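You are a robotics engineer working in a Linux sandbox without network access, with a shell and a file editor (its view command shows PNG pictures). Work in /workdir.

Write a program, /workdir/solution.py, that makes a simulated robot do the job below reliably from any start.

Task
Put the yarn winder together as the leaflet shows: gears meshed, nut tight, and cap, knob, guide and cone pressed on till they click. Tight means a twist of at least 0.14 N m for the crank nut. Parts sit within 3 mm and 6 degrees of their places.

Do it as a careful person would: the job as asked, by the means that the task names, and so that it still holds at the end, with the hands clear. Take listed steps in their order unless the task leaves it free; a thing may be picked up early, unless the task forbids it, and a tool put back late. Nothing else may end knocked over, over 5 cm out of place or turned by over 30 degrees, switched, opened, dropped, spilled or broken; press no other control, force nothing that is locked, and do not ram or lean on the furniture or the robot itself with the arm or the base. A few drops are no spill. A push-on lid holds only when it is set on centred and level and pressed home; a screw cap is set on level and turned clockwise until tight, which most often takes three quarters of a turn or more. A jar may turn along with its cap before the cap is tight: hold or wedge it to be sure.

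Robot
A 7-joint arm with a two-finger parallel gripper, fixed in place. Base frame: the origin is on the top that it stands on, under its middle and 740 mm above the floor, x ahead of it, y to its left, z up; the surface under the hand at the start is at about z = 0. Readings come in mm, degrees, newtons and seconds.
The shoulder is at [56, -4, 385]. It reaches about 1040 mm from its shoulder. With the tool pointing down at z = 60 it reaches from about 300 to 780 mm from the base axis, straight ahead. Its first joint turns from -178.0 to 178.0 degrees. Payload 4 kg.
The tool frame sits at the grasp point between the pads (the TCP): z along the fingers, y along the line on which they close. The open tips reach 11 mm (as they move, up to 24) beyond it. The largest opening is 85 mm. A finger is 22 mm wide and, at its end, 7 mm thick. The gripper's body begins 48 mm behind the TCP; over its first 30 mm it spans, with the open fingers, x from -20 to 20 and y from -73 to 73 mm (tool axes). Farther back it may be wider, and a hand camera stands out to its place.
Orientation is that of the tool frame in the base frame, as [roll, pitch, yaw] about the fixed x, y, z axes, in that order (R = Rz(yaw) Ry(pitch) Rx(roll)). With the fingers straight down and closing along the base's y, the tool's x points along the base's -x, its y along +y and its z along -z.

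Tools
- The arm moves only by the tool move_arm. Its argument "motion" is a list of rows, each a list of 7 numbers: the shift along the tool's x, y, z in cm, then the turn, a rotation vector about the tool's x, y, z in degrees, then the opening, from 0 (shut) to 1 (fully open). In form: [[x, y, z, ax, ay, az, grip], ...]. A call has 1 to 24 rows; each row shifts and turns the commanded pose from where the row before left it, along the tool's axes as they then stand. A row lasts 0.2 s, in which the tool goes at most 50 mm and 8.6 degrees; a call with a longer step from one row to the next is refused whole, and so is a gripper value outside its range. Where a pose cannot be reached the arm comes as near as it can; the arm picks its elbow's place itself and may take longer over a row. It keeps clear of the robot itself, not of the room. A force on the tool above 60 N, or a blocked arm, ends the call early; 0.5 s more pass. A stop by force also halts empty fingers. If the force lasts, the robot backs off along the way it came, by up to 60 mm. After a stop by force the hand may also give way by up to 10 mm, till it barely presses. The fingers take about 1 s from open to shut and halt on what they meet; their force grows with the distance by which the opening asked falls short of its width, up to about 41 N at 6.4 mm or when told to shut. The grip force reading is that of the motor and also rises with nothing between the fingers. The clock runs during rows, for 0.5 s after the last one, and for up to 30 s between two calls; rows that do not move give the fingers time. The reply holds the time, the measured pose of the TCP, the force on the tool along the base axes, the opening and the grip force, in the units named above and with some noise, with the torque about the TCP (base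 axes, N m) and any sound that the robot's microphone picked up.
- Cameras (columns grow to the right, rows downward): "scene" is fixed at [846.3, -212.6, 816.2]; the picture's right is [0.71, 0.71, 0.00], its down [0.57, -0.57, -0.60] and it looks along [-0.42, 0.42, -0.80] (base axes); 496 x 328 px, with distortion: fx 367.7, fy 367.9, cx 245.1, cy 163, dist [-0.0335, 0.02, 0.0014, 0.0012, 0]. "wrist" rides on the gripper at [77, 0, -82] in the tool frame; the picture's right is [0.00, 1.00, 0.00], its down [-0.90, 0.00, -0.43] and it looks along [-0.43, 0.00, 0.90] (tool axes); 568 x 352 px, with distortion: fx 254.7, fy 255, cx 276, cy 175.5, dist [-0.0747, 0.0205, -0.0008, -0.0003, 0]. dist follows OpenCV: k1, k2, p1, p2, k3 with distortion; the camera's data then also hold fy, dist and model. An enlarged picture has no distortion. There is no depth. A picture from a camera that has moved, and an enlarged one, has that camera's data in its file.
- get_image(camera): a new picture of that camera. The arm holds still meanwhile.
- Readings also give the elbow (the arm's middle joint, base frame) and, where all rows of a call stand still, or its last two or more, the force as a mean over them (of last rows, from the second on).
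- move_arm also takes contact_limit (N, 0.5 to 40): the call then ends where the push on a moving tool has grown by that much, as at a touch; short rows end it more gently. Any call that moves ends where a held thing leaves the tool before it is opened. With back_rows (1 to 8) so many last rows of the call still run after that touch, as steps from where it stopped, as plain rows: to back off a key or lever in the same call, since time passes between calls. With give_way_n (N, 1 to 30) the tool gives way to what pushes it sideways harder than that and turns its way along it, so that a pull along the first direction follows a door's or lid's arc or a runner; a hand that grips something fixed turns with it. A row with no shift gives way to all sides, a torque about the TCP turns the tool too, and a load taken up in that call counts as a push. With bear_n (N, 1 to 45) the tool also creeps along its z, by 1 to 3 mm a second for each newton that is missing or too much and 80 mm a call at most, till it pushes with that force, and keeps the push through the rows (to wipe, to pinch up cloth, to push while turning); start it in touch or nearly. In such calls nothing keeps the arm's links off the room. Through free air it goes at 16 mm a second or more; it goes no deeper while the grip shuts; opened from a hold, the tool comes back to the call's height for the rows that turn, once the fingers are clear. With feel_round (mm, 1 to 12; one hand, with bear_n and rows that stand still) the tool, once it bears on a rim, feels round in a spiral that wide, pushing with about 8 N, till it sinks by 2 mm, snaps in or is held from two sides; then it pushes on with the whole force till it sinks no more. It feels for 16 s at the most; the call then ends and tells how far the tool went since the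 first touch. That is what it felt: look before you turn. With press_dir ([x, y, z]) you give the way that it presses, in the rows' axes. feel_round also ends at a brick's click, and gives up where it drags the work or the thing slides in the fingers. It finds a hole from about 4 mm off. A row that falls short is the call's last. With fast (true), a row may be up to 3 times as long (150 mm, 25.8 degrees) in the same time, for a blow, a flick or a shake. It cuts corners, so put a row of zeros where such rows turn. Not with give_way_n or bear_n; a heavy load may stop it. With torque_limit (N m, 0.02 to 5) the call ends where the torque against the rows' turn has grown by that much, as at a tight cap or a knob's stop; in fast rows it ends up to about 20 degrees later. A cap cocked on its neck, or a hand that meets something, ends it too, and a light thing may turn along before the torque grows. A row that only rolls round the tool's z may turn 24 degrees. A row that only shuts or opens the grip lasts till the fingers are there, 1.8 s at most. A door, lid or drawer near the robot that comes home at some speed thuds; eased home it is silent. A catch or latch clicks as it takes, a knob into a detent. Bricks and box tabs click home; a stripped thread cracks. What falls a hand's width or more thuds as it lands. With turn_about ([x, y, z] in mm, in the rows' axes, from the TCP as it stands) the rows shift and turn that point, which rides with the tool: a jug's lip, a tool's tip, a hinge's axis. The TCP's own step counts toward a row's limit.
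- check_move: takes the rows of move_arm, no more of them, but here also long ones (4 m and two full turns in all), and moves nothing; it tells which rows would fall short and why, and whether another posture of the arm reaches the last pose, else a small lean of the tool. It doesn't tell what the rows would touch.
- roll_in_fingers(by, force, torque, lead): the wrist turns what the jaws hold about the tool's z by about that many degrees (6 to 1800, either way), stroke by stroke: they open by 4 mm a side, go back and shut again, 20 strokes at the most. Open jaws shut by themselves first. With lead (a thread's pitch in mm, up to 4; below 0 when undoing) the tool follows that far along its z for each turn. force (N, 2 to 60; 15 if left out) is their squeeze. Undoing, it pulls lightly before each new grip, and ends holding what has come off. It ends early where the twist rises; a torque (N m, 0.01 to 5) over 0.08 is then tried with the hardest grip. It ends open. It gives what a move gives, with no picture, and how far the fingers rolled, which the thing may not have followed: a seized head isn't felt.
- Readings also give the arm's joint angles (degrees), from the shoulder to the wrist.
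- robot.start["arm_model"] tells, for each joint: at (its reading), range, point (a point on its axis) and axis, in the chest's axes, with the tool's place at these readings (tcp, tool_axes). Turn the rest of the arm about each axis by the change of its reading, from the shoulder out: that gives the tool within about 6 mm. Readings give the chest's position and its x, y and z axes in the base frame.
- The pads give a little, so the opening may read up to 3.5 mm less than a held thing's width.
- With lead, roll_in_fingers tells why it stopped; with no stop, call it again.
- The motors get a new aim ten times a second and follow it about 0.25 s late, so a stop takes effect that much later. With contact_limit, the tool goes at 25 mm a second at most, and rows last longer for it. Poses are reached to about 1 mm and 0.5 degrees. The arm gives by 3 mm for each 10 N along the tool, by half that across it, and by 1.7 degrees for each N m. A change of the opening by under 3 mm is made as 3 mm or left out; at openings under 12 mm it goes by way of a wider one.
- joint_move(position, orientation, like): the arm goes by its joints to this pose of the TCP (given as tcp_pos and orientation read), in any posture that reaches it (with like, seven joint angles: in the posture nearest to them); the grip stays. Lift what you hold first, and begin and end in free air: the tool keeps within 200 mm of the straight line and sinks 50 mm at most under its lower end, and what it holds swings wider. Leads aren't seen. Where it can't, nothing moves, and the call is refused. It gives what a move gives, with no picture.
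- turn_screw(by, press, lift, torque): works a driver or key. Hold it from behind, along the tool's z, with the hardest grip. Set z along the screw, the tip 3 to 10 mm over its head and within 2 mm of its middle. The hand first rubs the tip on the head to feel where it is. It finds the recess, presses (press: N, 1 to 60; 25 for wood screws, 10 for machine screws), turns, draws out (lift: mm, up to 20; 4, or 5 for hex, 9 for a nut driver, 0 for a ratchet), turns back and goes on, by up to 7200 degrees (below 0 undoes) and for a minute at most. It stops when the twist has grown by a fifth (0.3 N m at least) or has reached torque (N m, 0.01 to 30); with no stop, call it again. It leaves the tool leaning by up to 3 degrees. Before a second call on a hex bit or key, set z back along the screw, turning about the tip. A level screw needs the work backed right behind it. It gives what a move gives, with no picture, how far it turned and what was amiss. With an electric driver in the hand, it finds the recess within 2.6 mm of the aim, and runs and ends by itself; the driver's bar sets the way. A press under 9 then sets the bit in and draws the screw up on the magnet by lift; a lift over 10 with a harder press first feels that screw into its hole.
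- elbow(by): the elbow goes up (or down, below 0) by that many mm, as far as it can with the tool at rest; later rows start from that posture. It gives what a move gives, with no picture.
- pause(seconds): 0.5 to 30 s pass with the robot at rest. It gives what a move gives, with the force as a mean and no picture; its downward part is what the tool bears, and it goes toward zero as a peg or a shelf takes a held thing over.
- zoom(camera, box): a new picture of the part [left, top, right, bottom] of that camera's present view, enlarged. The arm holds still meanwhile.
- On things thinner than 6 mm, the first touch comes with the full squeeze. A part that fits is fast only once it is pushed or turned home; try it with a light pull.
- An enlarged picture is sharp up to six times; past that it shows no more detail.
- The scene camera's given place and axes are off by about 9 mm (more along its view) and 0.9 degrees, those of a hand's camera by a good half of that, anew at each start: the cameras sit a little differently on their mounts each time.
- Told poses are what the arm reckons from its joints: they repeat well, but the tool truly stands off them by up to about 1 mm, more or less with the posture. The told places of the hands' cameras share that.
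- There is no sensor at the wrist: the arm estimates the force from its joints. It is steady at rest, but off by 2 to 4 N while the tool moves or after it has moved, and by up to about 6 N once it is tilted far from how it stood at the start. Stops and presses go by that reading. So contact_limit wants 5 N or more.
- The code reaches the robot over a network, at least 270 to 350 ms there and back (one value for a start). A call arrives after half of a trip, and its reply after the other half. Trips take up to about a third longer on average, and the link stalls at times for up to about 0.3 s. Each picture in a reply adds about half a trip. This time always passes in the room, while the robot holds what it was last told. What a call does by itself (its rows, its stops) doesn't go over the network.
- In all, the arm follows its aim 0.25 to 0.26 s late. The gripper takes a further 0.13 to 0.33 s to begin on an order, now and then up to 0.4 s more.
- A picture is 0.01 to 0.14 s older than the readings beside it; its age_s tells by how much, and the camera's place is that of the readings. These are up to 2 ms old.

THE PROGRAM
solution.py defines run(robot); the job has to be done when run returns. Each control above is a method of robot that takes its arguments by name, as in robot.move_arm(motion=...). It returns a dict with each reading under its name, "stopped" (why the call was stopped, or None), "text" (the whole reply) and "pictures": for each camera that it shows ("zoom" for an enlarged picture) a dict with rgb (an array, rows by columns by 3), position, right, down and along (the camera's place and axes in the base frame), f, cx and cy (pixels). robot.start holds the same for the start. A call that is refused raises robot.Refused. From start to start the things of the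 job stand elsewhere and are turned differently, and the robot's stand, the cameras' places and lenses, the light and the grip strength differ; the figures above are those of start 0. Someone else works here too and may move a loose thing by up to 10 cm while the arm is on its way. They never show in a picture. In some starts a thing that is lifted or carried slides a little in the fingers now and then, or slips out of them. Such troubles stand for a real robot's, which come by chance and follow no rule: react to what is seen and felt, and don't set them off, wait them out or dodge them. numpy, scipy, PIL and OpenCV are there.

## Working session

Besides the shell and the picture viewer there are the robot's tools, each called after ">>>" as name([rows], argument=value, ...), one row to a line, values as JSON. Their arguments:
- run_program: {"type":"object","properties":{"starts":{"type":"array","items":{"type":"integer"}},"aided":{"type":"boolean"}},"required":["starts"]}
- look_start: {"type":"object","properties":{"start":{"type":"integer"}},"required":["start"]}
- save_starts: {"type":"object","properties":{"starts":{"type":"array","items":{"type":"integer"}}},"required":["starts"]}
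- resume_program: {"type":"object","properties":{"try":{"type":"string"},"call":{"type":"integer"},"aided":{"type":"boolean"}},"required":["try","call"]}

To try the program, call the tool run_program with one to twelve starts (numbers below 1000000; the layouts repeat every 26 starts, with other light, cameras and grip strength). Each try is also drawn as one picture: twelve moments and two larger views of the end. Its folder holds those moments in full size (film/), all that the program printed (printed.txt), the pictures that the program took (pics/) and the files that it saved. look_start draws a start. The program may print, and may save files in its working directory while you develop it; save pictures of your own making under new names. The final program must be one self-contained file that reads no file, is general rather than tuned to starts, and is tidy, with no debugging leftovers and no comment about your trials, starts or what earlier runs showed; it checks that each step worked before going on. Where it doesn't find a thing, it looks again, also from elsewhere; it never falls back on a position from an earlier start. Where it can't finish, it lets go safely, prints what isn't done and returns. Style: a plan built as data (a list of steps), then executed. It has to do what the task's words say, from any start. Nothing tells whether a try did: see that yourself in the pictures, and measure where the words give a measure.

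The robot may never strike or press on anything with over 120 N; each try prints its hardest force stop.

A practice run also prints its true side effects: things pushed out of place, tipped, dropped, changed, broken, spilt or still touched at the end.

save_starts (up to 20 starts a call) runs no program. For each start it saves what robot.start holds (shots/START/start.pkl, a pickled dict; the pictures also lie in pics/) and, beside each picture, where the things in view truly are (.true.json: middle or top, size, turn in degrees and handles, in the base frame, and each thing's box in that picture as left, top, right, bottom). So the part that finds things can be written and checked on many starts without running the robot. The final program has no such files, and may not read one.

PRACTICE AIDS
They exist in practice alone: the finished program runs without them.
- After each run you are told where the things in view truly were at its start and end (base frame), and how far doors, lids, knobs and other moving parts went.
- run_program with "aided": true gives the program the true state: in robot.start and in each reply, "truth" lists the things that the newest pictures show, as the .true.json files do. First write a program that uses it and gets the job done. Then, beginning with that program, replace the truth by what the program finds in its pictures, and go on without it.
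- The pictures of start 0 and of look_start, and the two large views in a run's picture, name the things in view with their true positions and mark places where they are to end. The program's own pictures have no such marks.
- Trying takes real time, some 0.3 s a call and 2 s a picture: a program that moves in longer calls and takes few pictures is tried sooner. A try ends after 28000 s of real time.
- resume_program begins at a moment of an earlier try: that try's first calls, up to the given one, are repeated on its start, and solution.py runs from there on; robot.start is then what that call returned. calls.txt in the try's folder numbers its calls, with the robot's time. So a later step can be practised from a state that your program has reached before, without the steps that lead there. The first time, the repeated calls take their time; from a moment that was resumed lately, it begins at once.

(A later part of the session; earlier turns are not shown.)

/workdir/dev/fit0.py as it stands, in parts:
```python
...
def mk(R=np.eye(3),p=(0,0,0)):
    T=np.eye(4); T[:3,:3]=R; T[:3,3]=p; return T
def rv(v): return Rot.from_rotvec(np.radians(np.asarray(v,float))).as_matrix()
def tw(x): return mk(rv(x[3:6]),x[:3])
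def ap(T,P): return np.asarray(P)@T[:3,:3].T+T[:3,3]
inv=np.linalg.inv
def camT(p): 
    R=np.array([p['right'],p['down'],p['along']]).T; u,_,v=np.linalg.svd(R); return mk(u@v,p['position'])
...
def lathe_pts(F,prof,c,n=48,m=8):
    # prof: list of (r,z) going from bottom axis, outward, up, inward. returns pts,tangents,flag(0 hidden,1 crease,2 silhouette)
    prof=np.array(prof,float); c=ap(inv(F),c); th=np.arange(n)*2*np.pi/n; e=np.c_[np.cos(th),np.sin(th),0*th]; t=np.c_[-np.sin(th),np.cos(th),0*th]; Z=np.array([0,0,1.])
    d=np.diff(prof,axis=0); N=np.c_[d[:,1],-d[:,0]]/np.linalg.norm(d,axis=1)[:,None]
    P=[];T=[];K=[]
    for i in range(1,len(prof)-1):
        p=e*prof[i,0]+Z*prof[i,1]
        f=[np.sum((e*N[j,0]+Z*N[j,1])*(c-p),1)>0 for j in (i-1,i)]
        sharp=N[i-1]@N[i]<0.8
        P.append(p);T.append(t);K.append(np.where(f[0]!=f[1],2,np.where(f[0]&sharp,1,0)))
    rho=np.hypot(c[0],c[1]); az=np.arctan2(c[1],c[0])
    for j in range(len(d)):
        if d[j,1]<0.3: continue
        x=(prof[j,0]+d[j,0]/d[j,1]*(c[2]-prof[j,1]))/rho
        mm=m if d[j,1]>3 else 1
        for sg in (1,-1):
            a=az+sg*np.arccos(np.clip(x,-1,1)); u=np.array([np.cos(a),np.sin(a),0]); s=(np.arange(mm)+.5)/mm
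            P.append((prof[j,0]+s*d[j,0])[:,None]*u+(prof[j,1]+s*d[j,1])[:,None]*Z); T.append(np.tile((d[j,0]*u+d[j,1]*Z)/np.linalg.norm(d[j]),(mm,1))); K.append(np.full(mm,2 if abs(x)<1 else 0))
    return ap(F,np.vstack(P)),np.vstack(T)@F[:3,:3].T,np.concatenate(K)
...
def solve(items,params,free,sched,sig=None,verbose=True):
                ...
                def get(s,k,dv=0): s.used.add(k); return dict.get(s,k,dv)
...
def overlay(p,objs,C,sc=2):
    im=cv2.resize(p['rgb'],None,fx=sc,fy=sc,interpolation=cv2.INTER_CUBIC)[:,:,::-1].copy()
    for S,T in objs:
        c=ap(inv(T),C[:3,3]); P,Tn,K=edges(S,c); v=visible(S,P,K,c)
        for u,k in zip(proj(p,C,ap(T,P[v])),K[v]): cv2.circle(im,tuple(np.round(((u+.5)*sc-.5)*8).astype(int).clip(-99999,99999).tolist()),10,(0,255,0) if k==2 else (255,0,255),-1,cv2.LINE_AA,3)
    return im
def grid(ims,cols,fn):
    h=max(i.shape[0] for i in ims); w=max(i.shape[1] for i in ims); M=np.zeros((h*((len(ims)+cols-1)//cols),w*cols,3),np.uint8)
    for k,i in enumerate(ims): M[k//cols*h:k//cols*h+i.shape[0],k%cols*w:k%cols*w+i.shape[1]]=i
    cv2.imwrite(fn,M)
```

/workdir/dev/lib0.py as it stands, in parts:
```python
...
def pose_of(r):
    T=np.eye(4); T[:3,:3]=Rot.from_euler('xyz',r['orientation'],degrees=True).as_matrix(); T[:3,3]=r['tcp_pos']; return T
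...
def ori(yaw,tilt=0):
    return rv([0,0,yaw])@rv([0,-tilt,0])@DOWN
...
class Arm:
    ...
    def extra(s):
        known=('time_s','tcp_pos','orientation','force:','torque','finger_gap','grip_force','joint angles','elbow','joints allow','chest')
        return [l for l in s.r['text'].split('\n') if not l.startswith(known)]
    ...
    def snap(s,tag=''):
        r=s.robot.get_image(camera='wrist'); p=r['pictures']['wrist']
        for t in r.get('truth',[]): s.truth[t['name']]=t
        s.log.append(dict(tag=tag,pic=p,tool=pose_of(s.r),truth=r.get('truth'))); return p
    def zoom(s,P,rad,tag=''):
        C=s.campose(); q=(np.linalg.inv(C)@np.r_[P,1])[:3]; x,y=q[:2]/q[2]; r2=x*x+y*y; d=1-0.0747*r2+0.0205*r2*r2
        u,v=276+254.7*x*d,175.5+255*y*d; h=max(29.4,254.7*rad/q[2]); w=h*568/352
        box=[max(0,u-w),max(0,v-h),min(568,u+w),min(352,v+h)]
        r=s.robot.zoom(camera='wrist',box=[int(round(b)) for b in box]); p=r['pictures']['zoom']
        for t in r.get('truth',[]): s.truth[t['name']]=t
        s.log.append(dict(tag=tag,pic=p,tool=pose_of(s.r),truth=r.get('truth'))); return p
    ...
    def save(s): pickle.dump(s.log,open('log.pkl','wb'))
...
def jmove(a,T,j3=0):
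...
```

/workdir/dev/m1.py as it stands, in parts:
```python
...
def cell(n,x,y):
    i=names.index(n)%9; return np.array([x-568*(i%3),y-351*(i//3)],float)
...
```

```bash
cd /workdir/dev; cat > m2.py <<'E'
from m1 import *
I=np.eye(4)
G=dict(h0=-4.3,h1=3.8,h2=2.8,h3=.64,h4=.16,h5=.34,z0=4,
 s_root=14.4,s_tip=19.5,s_th=10,s_r=10,s_h=41,s_pr=5,s_H=54,s_c=1,
 i_root=24.4,i_tip=29.5,i_th=10,i_r=10,i_H=24,i_b=4.8,i_c=1.2,
 c_root=36.9,c_tip=42,c_th=10,c_r=11,c_H=24,c_b=4.8,c_c=1.2,c_pr=3.5,c_pR=29,c_pH=26,
 b_L=115,b_W=35,b_H=16,b_x0=0,b_wz=18,b_wr=9,p1x=-28,p2x=17.5,p3x=86.5,skx=-104,p1r=4,p2r=4.5,p3r=4.5,p1H=50,p2H=52,p3H=56,p3h=42,p3t=3,sk_r=11,sk_H=35,sk_b=5,sk_c=1.5,
 k_r=8.5,k_H=40,k_c=3.5,k_b=3.7,k_bc=1.2,k_g=15,n_r=13,n_H=15,n_b=3,n_c=1,
 g_r=8.5,g_z0=20,g_z1=55,g_z2=60,g_r2=4,g_w=1.6,g_z3=109,
 o_hr=10.5,o_hl=14,o_a=15,o_z=22,o_fr=43,o_ft=4,o_r0=18,o_r1=15,o_L=86,o_lr=16,o_H=92,o_b=5.2,o_bc=1.3,o_x=0)
POSE=dict(s=[408,135.5,0,0,0,-89],i=[320.4,217.1,0,0,0,-25],c=[504.9,343.9,0,0,0,101],b=[508,244.6,0,0,0,-0.2],n=[911,195,0,0,0,0])
def gear(g,k,N):
    ln=[]
    for j in range(N):
        R=rv([0,0,360*j/N]); 
        for sg in (1,-1):
            a=[g[k+'_root']+1,sg*g.get('t_w0',0)+sg*1.4,g[k+'_th']-1]; b=[g[k+'_tip']-0.5,sg*0.6,g[k+'_th']-1]; ln.append((R@a,R@b,1))
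    return ln
def shape(k,g):
    if k=='s': return dict(lathes=[(I,[(0,0),(g['s_root'],0),(g['s_root'],g['s_th']),(g['s_r'],g['s_th']),(g['s_r'],g['s_h']),(g['s_pr'],g['s_h']),(g['s_pr'],g['s_H']-g['s_c']),(g['s_pr']-g['s_c'],g['s_H']),(0,g['s_H'])])],skip=lambda P:P[:,2]<8)
    if k in 'ic':
        S=dict(lathes=[(I,[(g[k+'_b'],0),(g[k+'_root'],0),(g[k+'_root'],g[k+'_th']),(g[k+'_r'],g[k+'_th']),(g[k+'_r'],g[k+'_H']),(g[k+'_b']+g[k+'_c'],g[k+'_H']),(g[k+'_b'],g[k+'_H']-g[k+'_c']),(g[k+'_b'],0.1)])],skip=lambda P:P[:,2]<8)
        if k=='c': S['lathes'].append((mk(p=[g['c_pR'],0,0]),[(0,g['c_th']),(g['c_pr'],g['c_th']),(g['c_pr'],g['c_pH']-1),(g['c_pr']-1,g['c_pH']),(0,g['c_pH'])]))
        return S
    if k=='b':
        H=g['b_H'];wz=g['b_wz'];wr=g['b_wr']; la=[]
        for n in '12': r=g[f'p{n}r'];h=g[f'p{n}H']; la.append((mk(p=[g[f'p{n}x'],0,0]),[(0,H),(wr,H),(wr,wz),(r,wz),(r,h-1),(r-1,h),(0,h)]))
        r=g['p3r'];t=g['p3t'];h=g['p3H']; la.append((mk(p=[g['p3x'],0,0]),[(0,H),(wr,H),(wr,wz),(r,wz),(r,g['p3h']),(t,g['p3h']),(t,h-1),(t-1,h),(0,h)]))
        la.append((mk(p=[g['skx'],0,0]),[(0,H),(g['sk_r'],H),(g['sk_r'],g['sk_H']),(g['sk_b']+g['sk_c'],g['sk_H']),(g['sk_b'],g['sk_H']-g['sk_c']),(g['sk_b'],H+1),(0,H+1)]))
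        l,w,x=g['b_L'],g['b_W'],g['b_x0']; cs=[(x-l,-w),(x+l,-w),(x+l,w),(x-l,w)]
        ln=[((*cs[j],H-0.5),(*cs[(j+1)%4],H-0.5),30 if j%2==0 else 10) for j in range(4)]
        return dict(lathes=la,lines=ln,boxes=[(mk(p=[x,0,H/2-.3]),[l,w,H/2-.3])])
    if k=='n': return dict(lathes=[(I,[(g['n_b'],0),(g['n_r'],0),(g['n_r'],g['n_H']),(g['n_b']+g['n_c'],g['n_H']),(g['n_b'],g['n_H']-g['n_c']),(g['n_b'],.1)])])
    if k=='k': r=g['k_r'];H=g['k_H'];c=g['k_c']; return dict(lathes=[(I,[(0,12),(g['k_b'],12),(g['k_b'],g['k_bc']),(g['k_b']+g['k_bc'],0),(r,0),(r,H-c),(r-c*.13,H-c/2),(r-c/2,H-c*.13),(r-c,H),(0,H)])])
    if k=='g': r=g['g_r']; return dict(lathes=[(I,[(0,0),(5,0),(5,g['g_z0']),(r,g['g_z0']),(r,g['g_z1']),(g['g_r2'],g['g_z2']),(g['g_w'],g['g_z2']),(g['g_w'],g['g_z3']),(0,g['g_z3'])])],skip=lambda P:(P[:,2]<g['g_z0']-1)|(P[:,2]>105))
    if k=='o':
        hub=[(0,12),(g['o_b'],12),(g['o_b'],g['o_bc']),(g['o_b']+g['o_bc'],0),(g['o_hr'],0),(g['o_hr'],g['o_hl']),(g['o_hr']+.01,g['o_z']+3),(0,g['o_z']+3)]
        F=mk(rv([0,g['o_a'],0]),[g['o_x'],0,g['o_z']]); t=g['o_ft']; H=g['o_H']
        return dict(lathes=[(I,hub),(F,[(0,0),(g['o_fr'],0),(g['o_fr'],t),(g['o_r0'],t),(g['o_r1'],g['o_L']),(g['o_lr'],g['o_L']+1),(g['o_lr'],H-2),(g['o_lr']-2,H),(0,H)])])
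def lying(p,yaw,tilt=90,spin=0): return mk(rv([0,0,yaw])@rv([0,tilt,0])@rv([0,0,spin]),p)
BASE={k:tw(np.array(v,float)) for k,v in POSE.items()}
BASE['k']=lying([774.3,-51,8.5],85); BASE['g']=mk(p=[801,264,4]); BASE['o']=lying([572,82,44],48,95,-90)
def obj(k):
    def fn(g): return shape(k,g),mk(p=[0,0,g['z0']])@BASE[k]@tw(np.array([g.get(f'{k}{j}',0) for j in range(6)]))
    return fn
def cam(g,p): return camT(p)@tw(np.array([g[f'h{j}'] for j in range(6)]))
V=dict(s='025 030 035',i='040 045',c='050 055 060',b='060 065 066 067 068 069',k='074 079 084',g='089 090',n='097',o='005 010 015 020')
if __name__=='__main__':
    items=[(PI[n],obj(k),cam) for k in 'sicb' for n in V[k].split()]
    pose=[f'{k}{j}' for k in 'sicb' for j in (0,1)]+['b5','c5','z0']+[f'h{j}' for j in range(6)]
    solve(items,G,pose,[2,1.5])
    dims=[k for k in G if k[:2] in('s_','i_','c_','b_','p1','p2','p3','sk') and k not in ('p2x','s_H','s_tip','i_tip','c_tip')]
    solve(items,G,pose+dims,[2,1.5,1,1,.7,.5,.5])
    print({k:round(float(G[k]),2) for k in pose+dims}); pickle.dump(G,open('../out/G.pkl','wb'))
    grid([overlay(PI[n],[obj(k)(G)],cam(G,PI[n]),1) for k in 'sicb' for n in V[k].split() if n not in('065',)][:12],3,'../out/m.png')
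E
time python3 m2.py
```

```text
2 n 5413 med 0.469 step 2.08
1.5 n 5406 med 0.393 step 0.47
2 n 5403 med 0.169 step 2.87
1.5 n 5399 med 0.13 step 1.1
1 n 5404 med 0.117 step 0.47
1 n 5406 med 0.114 step 0.2
0.7 n 5407 med 0.109 step 0.1
0.5 n 5406 med 0.102 step 0.16
0.5 n 5406 med 0.101 step 0.06
{'s0': -0.07, 's1': 0.15, 'i0': -0.1, 'i1': -0.19, 'c0': 0.36, 'c1': 0.18, 'b0': 0.01, 'b1': 0.42, 'b5': 0.15, 'c5': -0.05, 'z0': 1.51, 'h0': -3.89, 'h1': -2.81, 'h2': 8.83, 'h3': -0.34, 'h4': 0.15, 'h5': 0.37, 's_root': 14.97, 's_th': 10.29, 's_r': 9.54, 's_h': 39.95, 's_pr': 5.02, 's_c': 1.22, 'i_root': 25.02, 'i_th': 9.55, 'i_r': 9.52, 'i_H': 24.1, 'i_b': 5.2, 'i_c': 1.06, 'c_root': 37.32, 'c_th': 10.18, 'c_r': 10.68, 'c_H': 24.22, 'c_b': 5.08, 'c_c': 1.16, 'c_pr': 3.34, 'c_pR': 28.14, 'c_pH': 26.11, 'b_L': 112.3, 'b_W': 31.96, 'b_H': 18.22, 'b_x0': -0.08, 'b_wz': 18.24, 'b_wr': 10.01, 'p1x': -28.03, 'p3x': 85.5, 'skx': -102.74, 'p1r': 4.03, 'p2r': 5.0, 'p3r': 5.02, 'p1H': 50.21, 'p2H': 52.68, 'p3H': 55.9, 'p3h': 42.07, 'p3t': 2.98, 'sk_r': 10.77, 'sk_H': 36.23, 'sk_b': 4.84, 'sk_c': 1.6}
real	0m10.305s
user	0m10.765s
sys	0m0.864s
```

View /workdir/out/m.png

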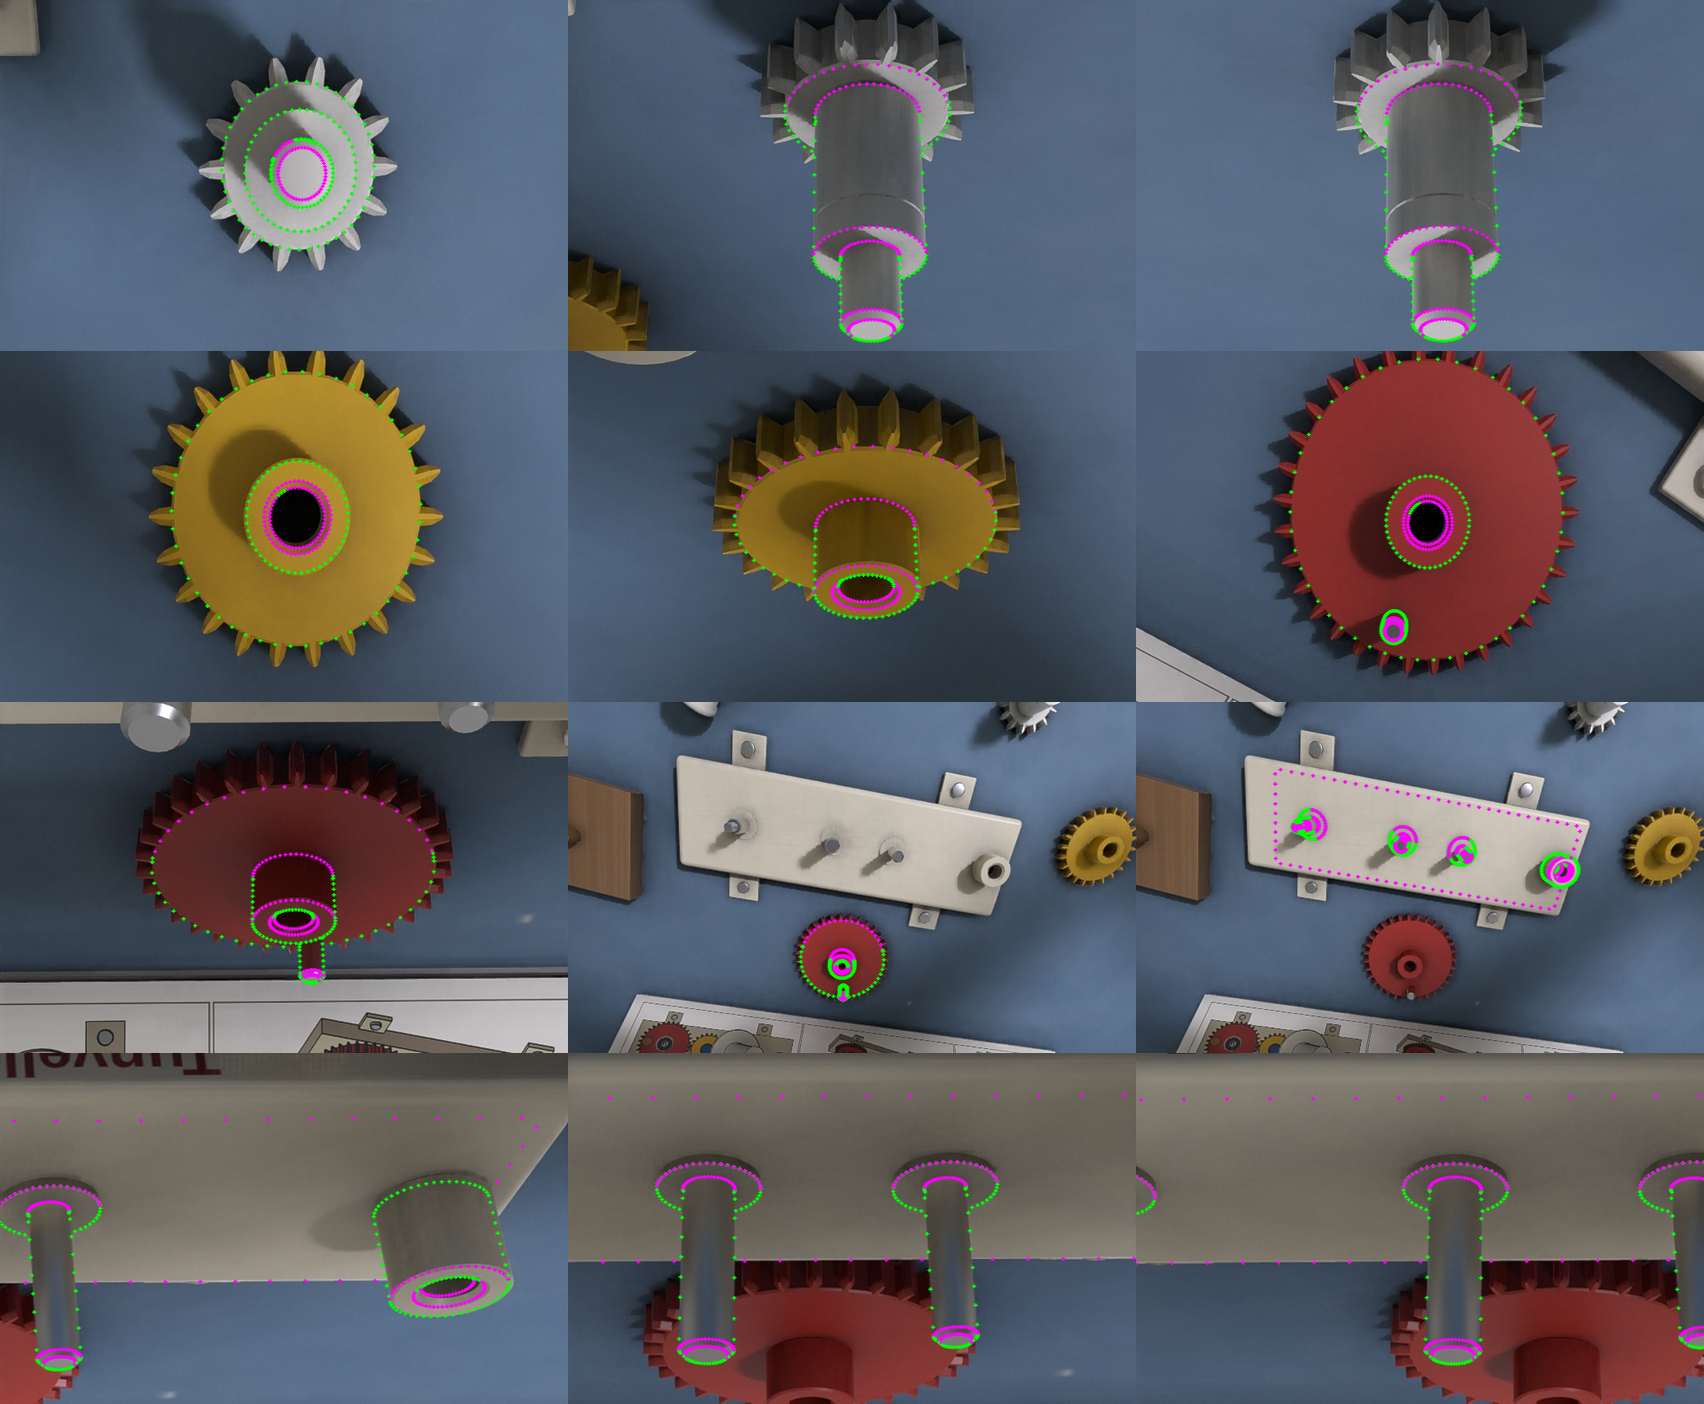

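```bash
cd /workdir/dev; cat > m3.py <<'E'
from m2 import *
G=pickle.load(open('../out/G.pkl','rb')); G.update(b_L=122,b_W=38,b_x0=4,b_H=16,z0=0,h2=G['h2']+1.5,h1=G['h1']-.5)
items=[(PI[n],obj(k),cam) for k in 'sicb' for n in V[k].split()]
pose=[f'{k}{j}' for k in 'sicb' for j in (0,1)]+['b5','c5']+[f'h{j}' for j in range(6)]
dims=[k for k in G if k[:2] in('s_','i_','c_','b_','p1','p2','p3','sk') and k not in ('p2x','s_H','s_tip','i_tip','c_tip')]
solve(items,G,pose,[2,1.5],verbose=False)
solve(items,G,['b_L','b_W','b_x0'],[5,4,3],verbose=False)
solve(items,G,pose+dims,[1.5,1,1,.7,.5,.5])
print({k:round(float(G[k]),2) for k in pose+dims})
for k,pose in dict(k=[0,1,3],g=[0,1],n=[0,1],o=range(6)).items():
    if k=='k': pose=[0,1,2,3]
    items=[(PI[n],obj(k),cam) for n in V[k].split()]; pose=[f'{k}{j}' for j in pose]
    solve(items,G,pose,[8,6,5,4,3,2] if k=='o' else [3,2],verbose=False)
    dims=[q for q in G if q[:2]==k+'_' and q not in ('k_g','g_z3','o_x')]
    solve(items,G,pose+dims,[3,2,1.5,1,1,.7,.5,.5],verbose=False)
    print({q:round(float(G[q]),2) for q in pose+dims}); print(obj(k)(G)[1][:3])
pickle.dump(G,open('../out/G2.pkl','wb'))
grid([overlay(PI['060'],[obj('b')(G)],cam(G,PI['060']),1)]+[overlay(PI[n],[obj(k)(G)],cam(G,PI[n]),1) for k in 'okgn' for n in V[k].split() if n!='089'],3,'../out/m.png')
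E
time python3 m3.py
```

```text
1.5 n 5419 med 0.138 step 0.45
1 n 5419 med 0.126 step 0.2
1 n 5419 med 0.121 step 0.38
0.7 n 5420 med 0.116 step 0.17
0.5 n 5421 med 0.113 step 0.19
0.5 n 5421 med 0.111 step 0.23
{'s0': -0.02, 's1': 0.11, 'i0': -0.11, 'i1': -0.3, 'c0': 0.36, 'c1': 0.3, 'b0': 0.01, 'b1': 0.85, 'b5': -0.02, 'c5': -0.25, 'h0': -3.81, 'h1': -4.5, 'h2': 11.16, 'h3': -0.51, 'h4': 0.13, 'h5': 0.43, 's_root': 14.83, 's_th': 10.61, 's_r': 9.46, 's_h': 40.06, 's_pr': 4.99, 's_c': 1.21, 'i_root': 24.85, 'i_th': 9.59, 'i_r': 9.49, 'i_H': 24.16, 'i_b': 5.16, 'i_c': 1.06, 'c_root': 37.06, 'c_th': 10.51, 'c_r': 10.81, 'c_H': 24.43, 'c_b': 5.07, 'c_c': 1.11, 'c_pr': 3.34, 'c_pR': 27.92, 'c_pH': 26.46, 'b_L': 124.17, 'b_W': 36.11, 'b_H': 16.53, 'b_x0': 5.66, 'b_wz': 18.54, 'b_wr': 9.97, 'p1x': -27.86, 'p3x': 85.14, 'skx': -102.92, 'p1r': 3.99, 'p2r': 4.99, 'p3r': 4.99, 'p1H': 50.35, 'p2H': 52.79, 'p3H': 56.01, 'p3h': 42.26, 'p3t': 2.93, 'sk_r': 10.95, 'sk_H': 36.22, 'sk_b': 4.6, 'sk_c': 1.48}
{'k0': -0.12, 'k1': -0.38, 'k2': 0.47, 'k3': -0.33, 'k_r': 8.42, 'k_H': 39.77, 'k_c': 3.75, 'k_b': 3.71, 'k_bc': 1.04}
[[  0.    -1.     0.08 774.72]
 [  0.     0.08   1.   -50.56]
 [ -1.    -0.     0.     8.62]]
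{'g0': -0.37, 'g1': -3.52, 'g_r': 7.73, 'g_z0': 19.69, 'g_z1': 52.68, 'g_z2': 59.9, 'g_r2': 2.0, 'g_w': 1.94}
[[  1.     0.     0.   800.63]
 [  0.     1.     0.   260.48]
 [  0.     0.     1.     4.  ]]
{'n0': 1.93, 'n1': 1.94, 'n_r': 12.97, 'n_H': 13.41, 'n_b': 3.27, 'n_c': 0.02}
[[  1.     0.     0.   912.93]
 [  0.     1.     0.   196.94]
 [  0.     0.     1.     0.  ]]Traceback (most recent call last):
  File "/workdir/dev/m3.py", line 15, in <module>
    solve(items,G,pose+dims,[3,2,1.5,1,1,.7,.5,.5],verbose=False)
    ~~~~~^^^^^^^^^^^^^^^^^^^^^^^^^^^^^^^^^^^^^^^^^^^^^^^^^^^^^^^^
  File "/workdir/dev/fit0.py", line 87, in solve
    pp=dict(params); pp[k]=pp.get(k,0)+0.01; J[o:o+len(r),j]=(res1(d,pp)-r)/0.01
                                                              ~~~~^^^^^^
  File "/workdir/dev/fit0.py", line 76, in res1
    p,fn,cf,v,n,tg,w,px=d; S,T=fn(pp); C=cf(pp,p); P=edges(S,ap(inv(T),C[:3,3]))[0][v]
                                                     ~~~~~~~~~~~~~~~~~~~~~~~~~~~~~~^^^
IndexError: boolean index did not match indexed array along axis 0; size of axis is 708 but size of corresponding boolean axis is 694

real	0m10.487s
user	0m10.878s
sys	0m0.560s
```

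View /workdir/out/m.png

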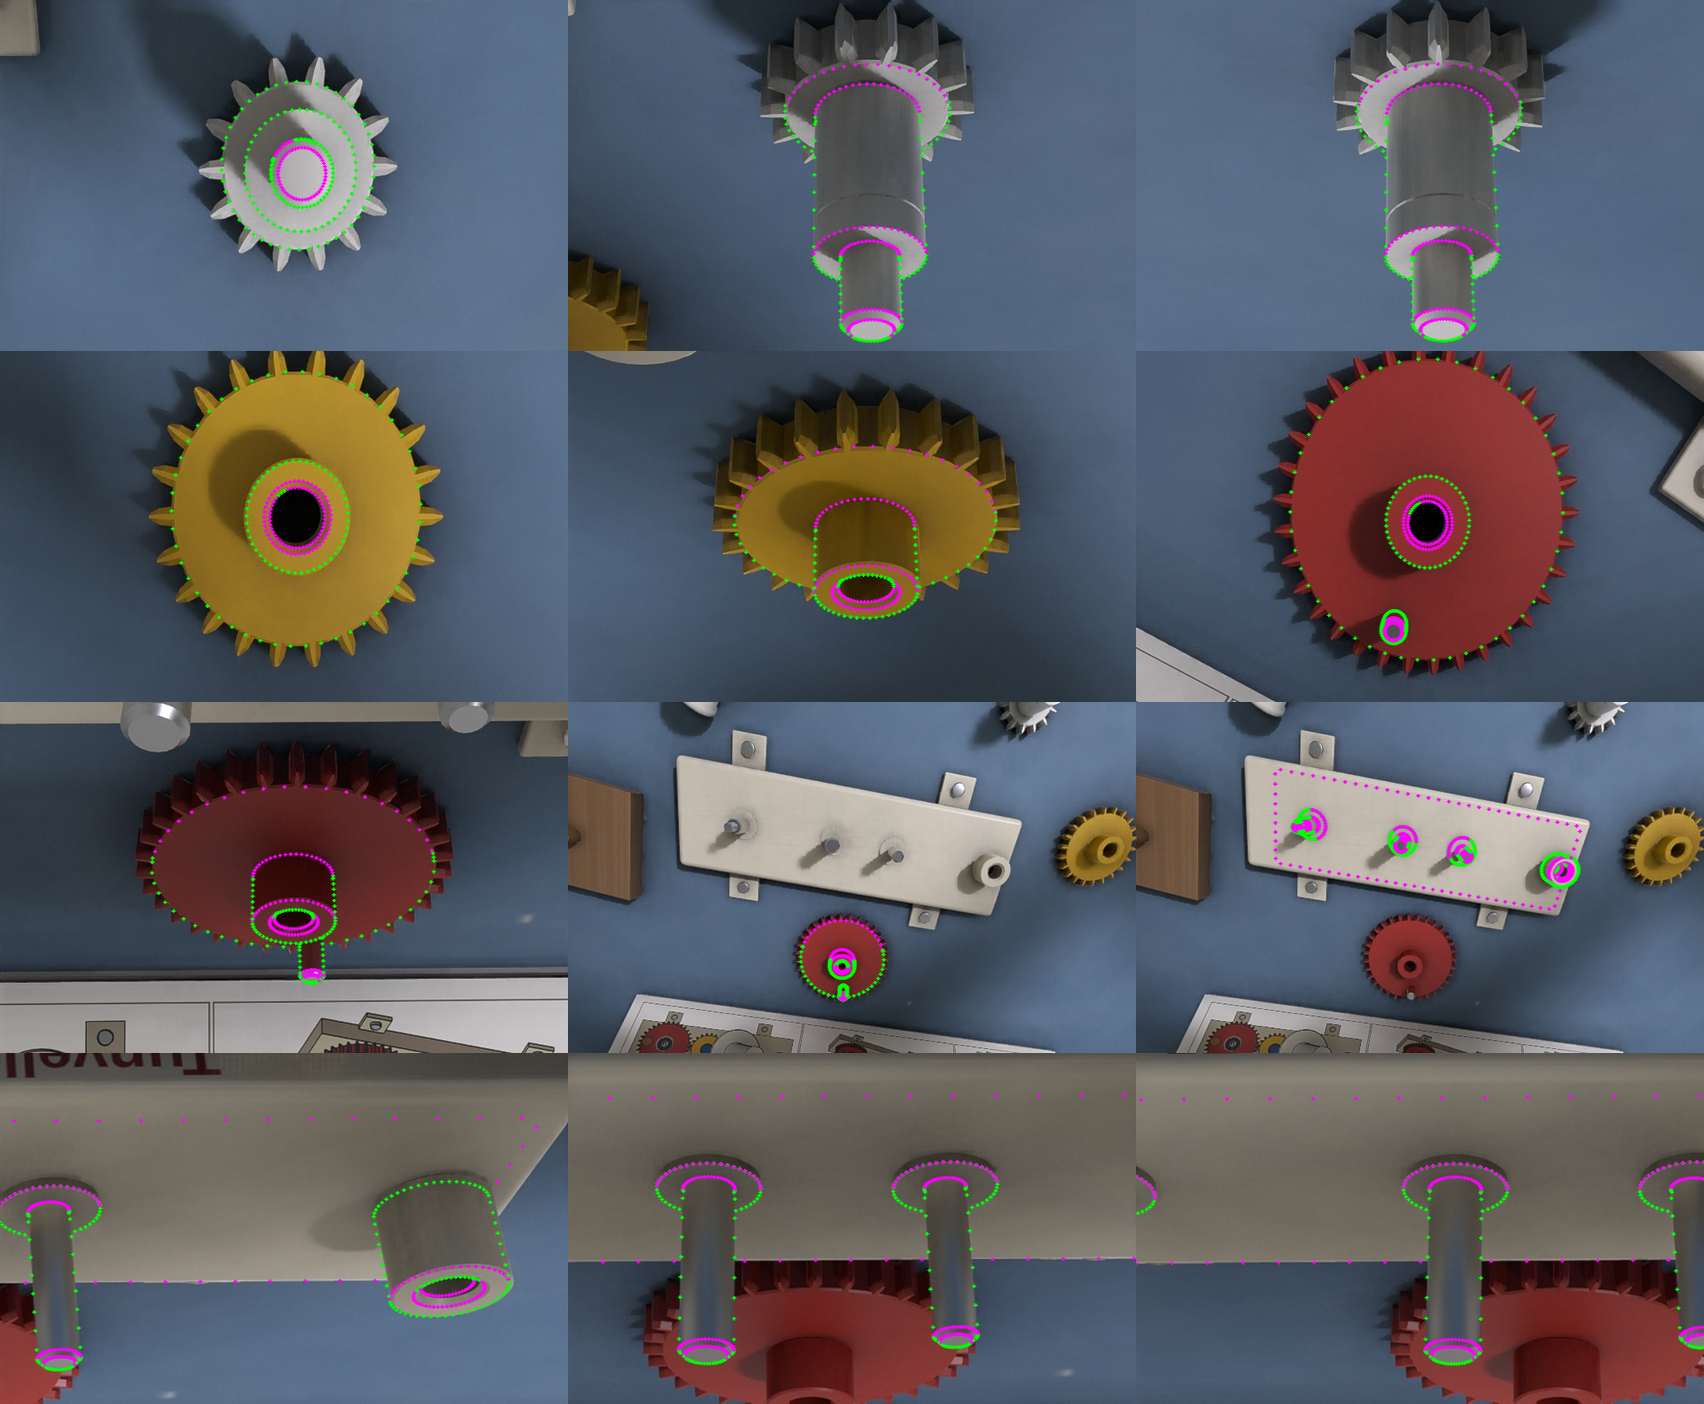

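```bash
cd /workdir/dev; sed -i 's/if d\[j,1\]<0.3: continue/if d[j,1]<=0: continue/; s/mm=m if d\[j,1\]>3 else 1/mm=m/; s/K.append(np.full(mm,2 if abs(x)<1 else 0))/K.append(np.where((abs(x)<1)\&((d[j,1]>3)|(np.arange(mm)==mm\/\/2)),2,0))/' fit0.py
sed -i "s/^grid.*/grid([overlay(PI['060'],[obj('b')(G)],cam(G,PI['060']),1)]+[overlay(PI[n],[obj('o')(G)],cam(G,PI[n]),1) for n in V['o'].split()]+[overlay(PI['090'],[obj('g')(G)],cam(G,PI['090']),1)],3,'..\/out\/m.png')/" m3.py; python3 m3.py | tail -4
```

```text
{'o0': -8.67, 'o1': 3.57, 'o2': -1.11, 'o3': 6.43, 'o4': 4.4, 'o5': 15.59, 'o_hr': 10.3, 'o_hl': 13.96, 'o_a': 15.51, 'o_z': 22.58, 'o_fr': 43.36, 'o_ft': 3.26, 'o_r0': 17.57, 'o_r1': 15.66, 'o_L': 84.8, 'o_lr': 17.53, 'o_H': 90.9, 'o_b': 5.2, 'o_bc': 1.3}
[[  0.66  -0.17   0.73 564.61]
 [ -0.7    0.2    0.68  86.75]
 [ -0.27  -0.96   0.01  40.54]]
```

View /workdir/out/m.png

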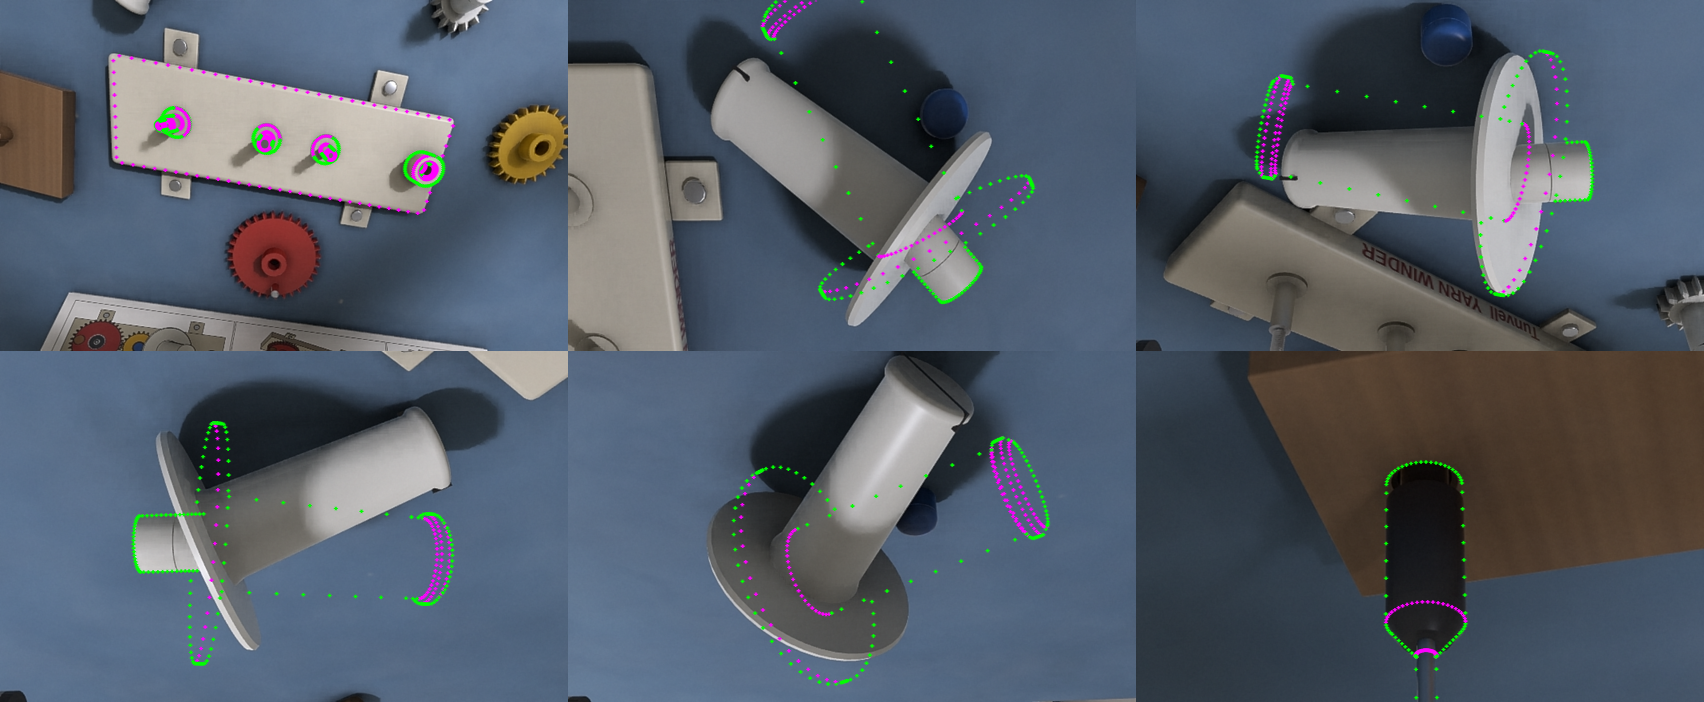

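```bash
cd /workdir/dev; cat > m4.py <<'E'
import m2
from m2 import *
G=pickle.load(open('../out/G2.pkl','rb'))
for j in range(6): G[f'o{j}']=0
G.update(o_a=20,o_z=23,o_H=88,o_L=82,o_r1=15,o_r0=18,o_ft=3)
BASE['o']=lying([564.6,86.75,40.5],43,89,40)
k='o'; items=[(PI[n],obj(k),cam) for n in V[k].split()]; pose=[f'{k}{j}' for j in range(6)]
solve(items,G,pose+['o_a','o_z'],[8,8,6,6,5,4,3,2],verbose=False)
dims=[q for q in G if q[:2]==k+'_']
solve(items,G,pose+dims,[3,3,2,2,1.5,1,1,.7,.5,.5],verbose=True)
print({q:round(float(G[q]),2) for q in pose+dims}); print(obj(k)(G)[1][:3])
old=m2.shape
def shape2(k,g):
    if k=='p': r=g['p_r'];H=g['p_H'];c=g['p_c']; return dict(lathes=[(I,[(0,0),(r,0),(r,H-c),(r-c*.13,H-c/2),(r-c/2,H-c*.13),(r-c,H),(0,H)])])
    return old(k,g)
m2.shape=shape2; BASE['p']=mk(p=[624,92,0]); G.update(p_r=9,p_H=15,p_c=3)
items=[(PI[n],obj('p'),cam) for n in ('005','010')]
solve(items,G,['p0','p1'],[3,2],verbose=False); solve(items,G,['p0','p1','p_r','p_H','p_c'],[2,1,1,.5],verbose=False); print({q:round(float(G[q]),2) for q in ['p0','p1','p_r','p_H','p_c']})
G.update(b_L=128,b_W=38,b_x0=8)
items=[(PI[n],obj('b'),cam) for n in '060 065 066 067 068 069 005 010'.split()]
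solve(items,G,['b_L','b_W','b_x0'],[2,1.5,1],verbose=False);print({q:round(float(G[q]),2) for q in ['b_L','b_W','b_x0']})
pickle.dump(G,open('../out/G3.pkl','wb'))
grid([overlay(PI[n],[obj('o')(G),obj('p')(G),obj('b')(G)],cam(G,PI[n]),1) for n in V['o'].split()+['065','060']],3,'../out/m.png')
def onplane(n,u,v,z):
    p=PI[n]; C=cam(G,p); u,v=cell(n,u,v); d=C[:3,:3]@[(u-p['cx'])/p['f'],(v-p['cy'])/p['f'],1]; return C[:3,3]+d*(z-C[2,3])/d[2]
Tb=obj('b')(G)[1]
for uv in [(1245,53),(1590,120),(1559,213),(1249,163)]: print('corner',ap(inv(Tb),onplane('060',*uv,15)))
for uv in [(1300,28),(1333,33),(1512,70),(1543,75),(1297,194),(1326,199),(1477,223),(1502,227)]: print('tab',ap(inv(Tb),onplane('060',*uv,3)))
for uv in [(1207,292),(1622,349)]: print('leaf',onplane('060',*uv,0))
for z in (18,20): print('blk',onplane('090',113,378,z),onplane('090',229,596,z),onplane('092',1692,592,z), onplane('090',289,477,z), onplane('092',1503,505,z))
print('peg',onplane('092',1511,559,33),onplane('092',1485,559,33),onplane('092',1537,559,33))
E
python3 m4.py
```

```text
3 n 962 med 0.273 step 2.0
3 n 1065 med 0.187 step 1.45
2 n 1068 med 0.163 step 0.49
2 n 1072 med 0.16 step 0.19
1.5 n 1070 med 0.157 step 0.15
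1 n 1072 med 0.145 step 0.23
1 n 1071 med 0.14 step 0.11
0.7 n 1071 med 0.133 step 0.07
0.5 n 1071 med 0.132 step 0.03
0.5 n 1071 med 0.134 step 0.03
{'o0': 0.09, 'o1': -0.47, 'o2': 0.14, 'o3': -0.97, 'o4': -0.32, 'o5': -8.87, 'o_hr': 10.43, 'o_hl': 13.92, 'o_a': 21.95, 'o_z': 23.85, 'o_fr': 41.79, 'o_ft': 4.17, 'o_r0': 17.79, 'o_r1': 14.58, 'o_L': 82.85, 'o_lr': 16.05, 'o_H': 89.88, 'o_b': 5.2, 'o_bc': 1.3, 'o_x': -0.28}
[[ -0.34  -0.6    0.72 564.91]
 [  0.39   0.61   0.69  86.63]
 [ -0.86   0.52   0.03  40.13]]
{'p0': 0.47, 'p1': 0.36, 'p_r': 8.96, 'p_H': 14.84, 'p_c': 2.83}
{'b_L': 127.08, 'b_W': 36.71, 'b_x0': 8.54}
corner [132.7  -36.35  15.  ]
corner [-118.62  -36.24   15.  ]
corner [-119.62   35.7    15.  ]
corner [132.68  37.89  15.  ]
tab [ 99.22 -58.54   3.  ]
tab [ 76.26 -59.51   3.  ]
tab [-54.66 -58.99   3.  ]
tab [-78.18 -59.77   3.  ]
tab [98.88 59.49  3.  ]
tab [74.59 59.68  3.  ]
tab [-56.88  58.89   3.  ]
tab [-79.51  58.78   3.  ]
leaf [691.76 415.15   0.  ]
leaf [266.95 415.04   0.  ]
blk [822.9  224.09  18.  ] [830.92 303.98  18.  ] [681.44 319.9   18.  ] [801.99 265.28  18.  ] [716.96 275.04  18.  ]
blk [821.8 222.   20. ] [829.73 301.05  20.  ] [681.82 316.81  20.  ] [801.11 262.76  20.  ] [716.97 272.42  20.  ]
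peg [717.32 272.72  33.  ] [722.06 270.94  33.  ] [712.57 274.5   33.  ]
```

View /workdir/out/m.png

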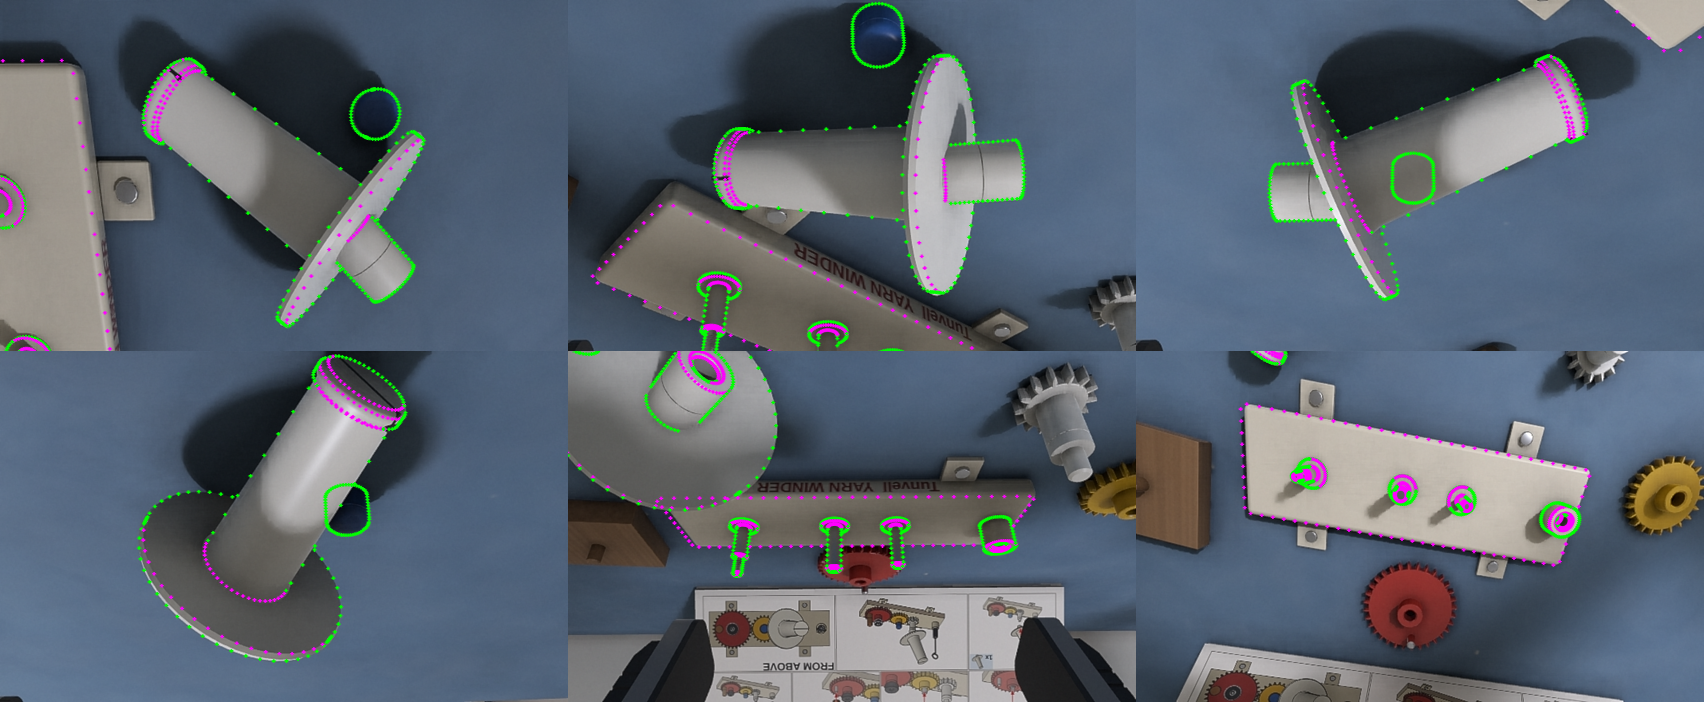

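```bash
cd /workdir
cat >> dev/lib0.py <<'E'
def show(a,tag):
    r=a.r; print(tag,'t',r['time_s'],'p',r['tcp_pos'],'o',r['orientation'],'F',r['force'],'T',r['torque'],'gap',r['finger_gap'],r['grip_force'],'|',r['stopped'],'|',a.extra())
def raw(a,rows,tag='',**kw):
    a.r=a.robot.move_arm(motion=[[float(x) for x in r] for r in rows],**kw); show(a,tag); return a.r
def to(a,T,tag='',step=45,turn=8,hold=1,sync=False,**kw):
    if sync: a.cmd=pose_of(a.r)
    rows=a.rows(a.cmd,T,step,turn)+[[0,0,0,0,0,0,a.grip]]*hold
    for i in range(0,len(rows),24):
        a.r=a.robot.move_arm(motion=rows[i:i+24],**kw)
        if a.r['stopped']: break
    a.cmd=T.copy() if not a.r['stopped'] else pose_of(a.r); show(a,tag+str(np.round(T[:3,3],1))); return a.r
def jaws(a,w,tag='jaws'):
    a.grip=w/85; return raw(a,[[0,0,0,0,0,0,a.grip]],tag)
def at(T,z=None,d=(0,0,0)):
    T=T.copy(); T[:3,3]+=d
    if z is not None: T[2,3]=z
    return T
def szoom(a,P,rad):
    p=a.robot.start['pictures']['scene'] if 'scene' in a.robot.start['pictures'] else SCENE; d=np.array(P)-p['position']; z=d@p['along']; u=p['cx']+p['f']*(d@p['right'])/z; v=p['cy']+p['f']*(d@p['down'])/z; h=p['f']*rad/z
    a.robot.zoom(camera='scene',box=[int(max(0,u-1.5*h)),int(max(0,v-h)),int(min(496,u+1.5*h)),int(min(328,v+h))])
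E
cat > dev/e2.py <<'E'
P1=(480.15,245.56);P2=(525.5,245.38);P3=(593.15,245.12);SK=(405.1,245.85)
def run(robot):
    a=Arm(robot); R=ori(180)
    T=mk(R,[480,60,150]); jmove(a,T); jaws(a,19); szoom(a,[500,60,230],130)
    to(a,at(T,35)); to(a,at(T,15),'touch',step=2,hold=0,contact_limit=8)
    raw(a,[[0,0,0,0,0,0,a.grip]]*3,'still')
    raw(a,[[0,0,-1,0,0,0,a.grip],[0,0,0,0,0,0,a.grip]],'up10')
    raw(a,[[0,0,.3,0,0,0,a.grip]]*5+[[0,0,0,0,0,0,a.grip]]*3,'down15')
    raw(a,[[0,0,-1.5,0,0,0,a.grip]]+[[0,0,0,0,0,0,a.grip]]*3,'up15')
    to(a,at(T,120),sync=True)
    def pick(xy,R,z,w):
        T=mk(R,[*xy,130]); a.grip=w/85; to(a,T,'over'); to(a,at(T,z),'down'); jaws(a,0); a.zoom([*xy,z-20],45); to(a,at(T,130),'lift'); return T
    def put(xy,R,z0,z1):
        T=mk(R,[*xy,130]); to(a,T,'over'); to(a,at(T,z0),'near'); a.zoom([*xy,z0-45],50)
        to(a,at(T,z1),'insert',step=4,hold=0,contact_limit=8); raw(a,[[0,0,0,0,0,0,a.grip]]*3,'still'); a.zoom([*xy,35],50); return T
    pick((407.98,135.6),R,46,45); T=put(P1,R,46+54,46+18-3); jaws(a,35); to(a,at(T,130),sync=True)
    pick((320.3,216.8),R,36,45); T=put(P2,R,36+56,36+18-3); jaws(a,35); to(a,at(T,130),sync=True)
    R=ori(190); pick((505.26,344.2),ori(190),36,36); T=put(P3,R,36+60,36+18-3); jaws(a,35); to(a,at(T,130),sync=True)
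    a.snap(); a.save()
E
cat dev/lib0.py dev/e2.py > solution.py
```

```text
(no output)
```

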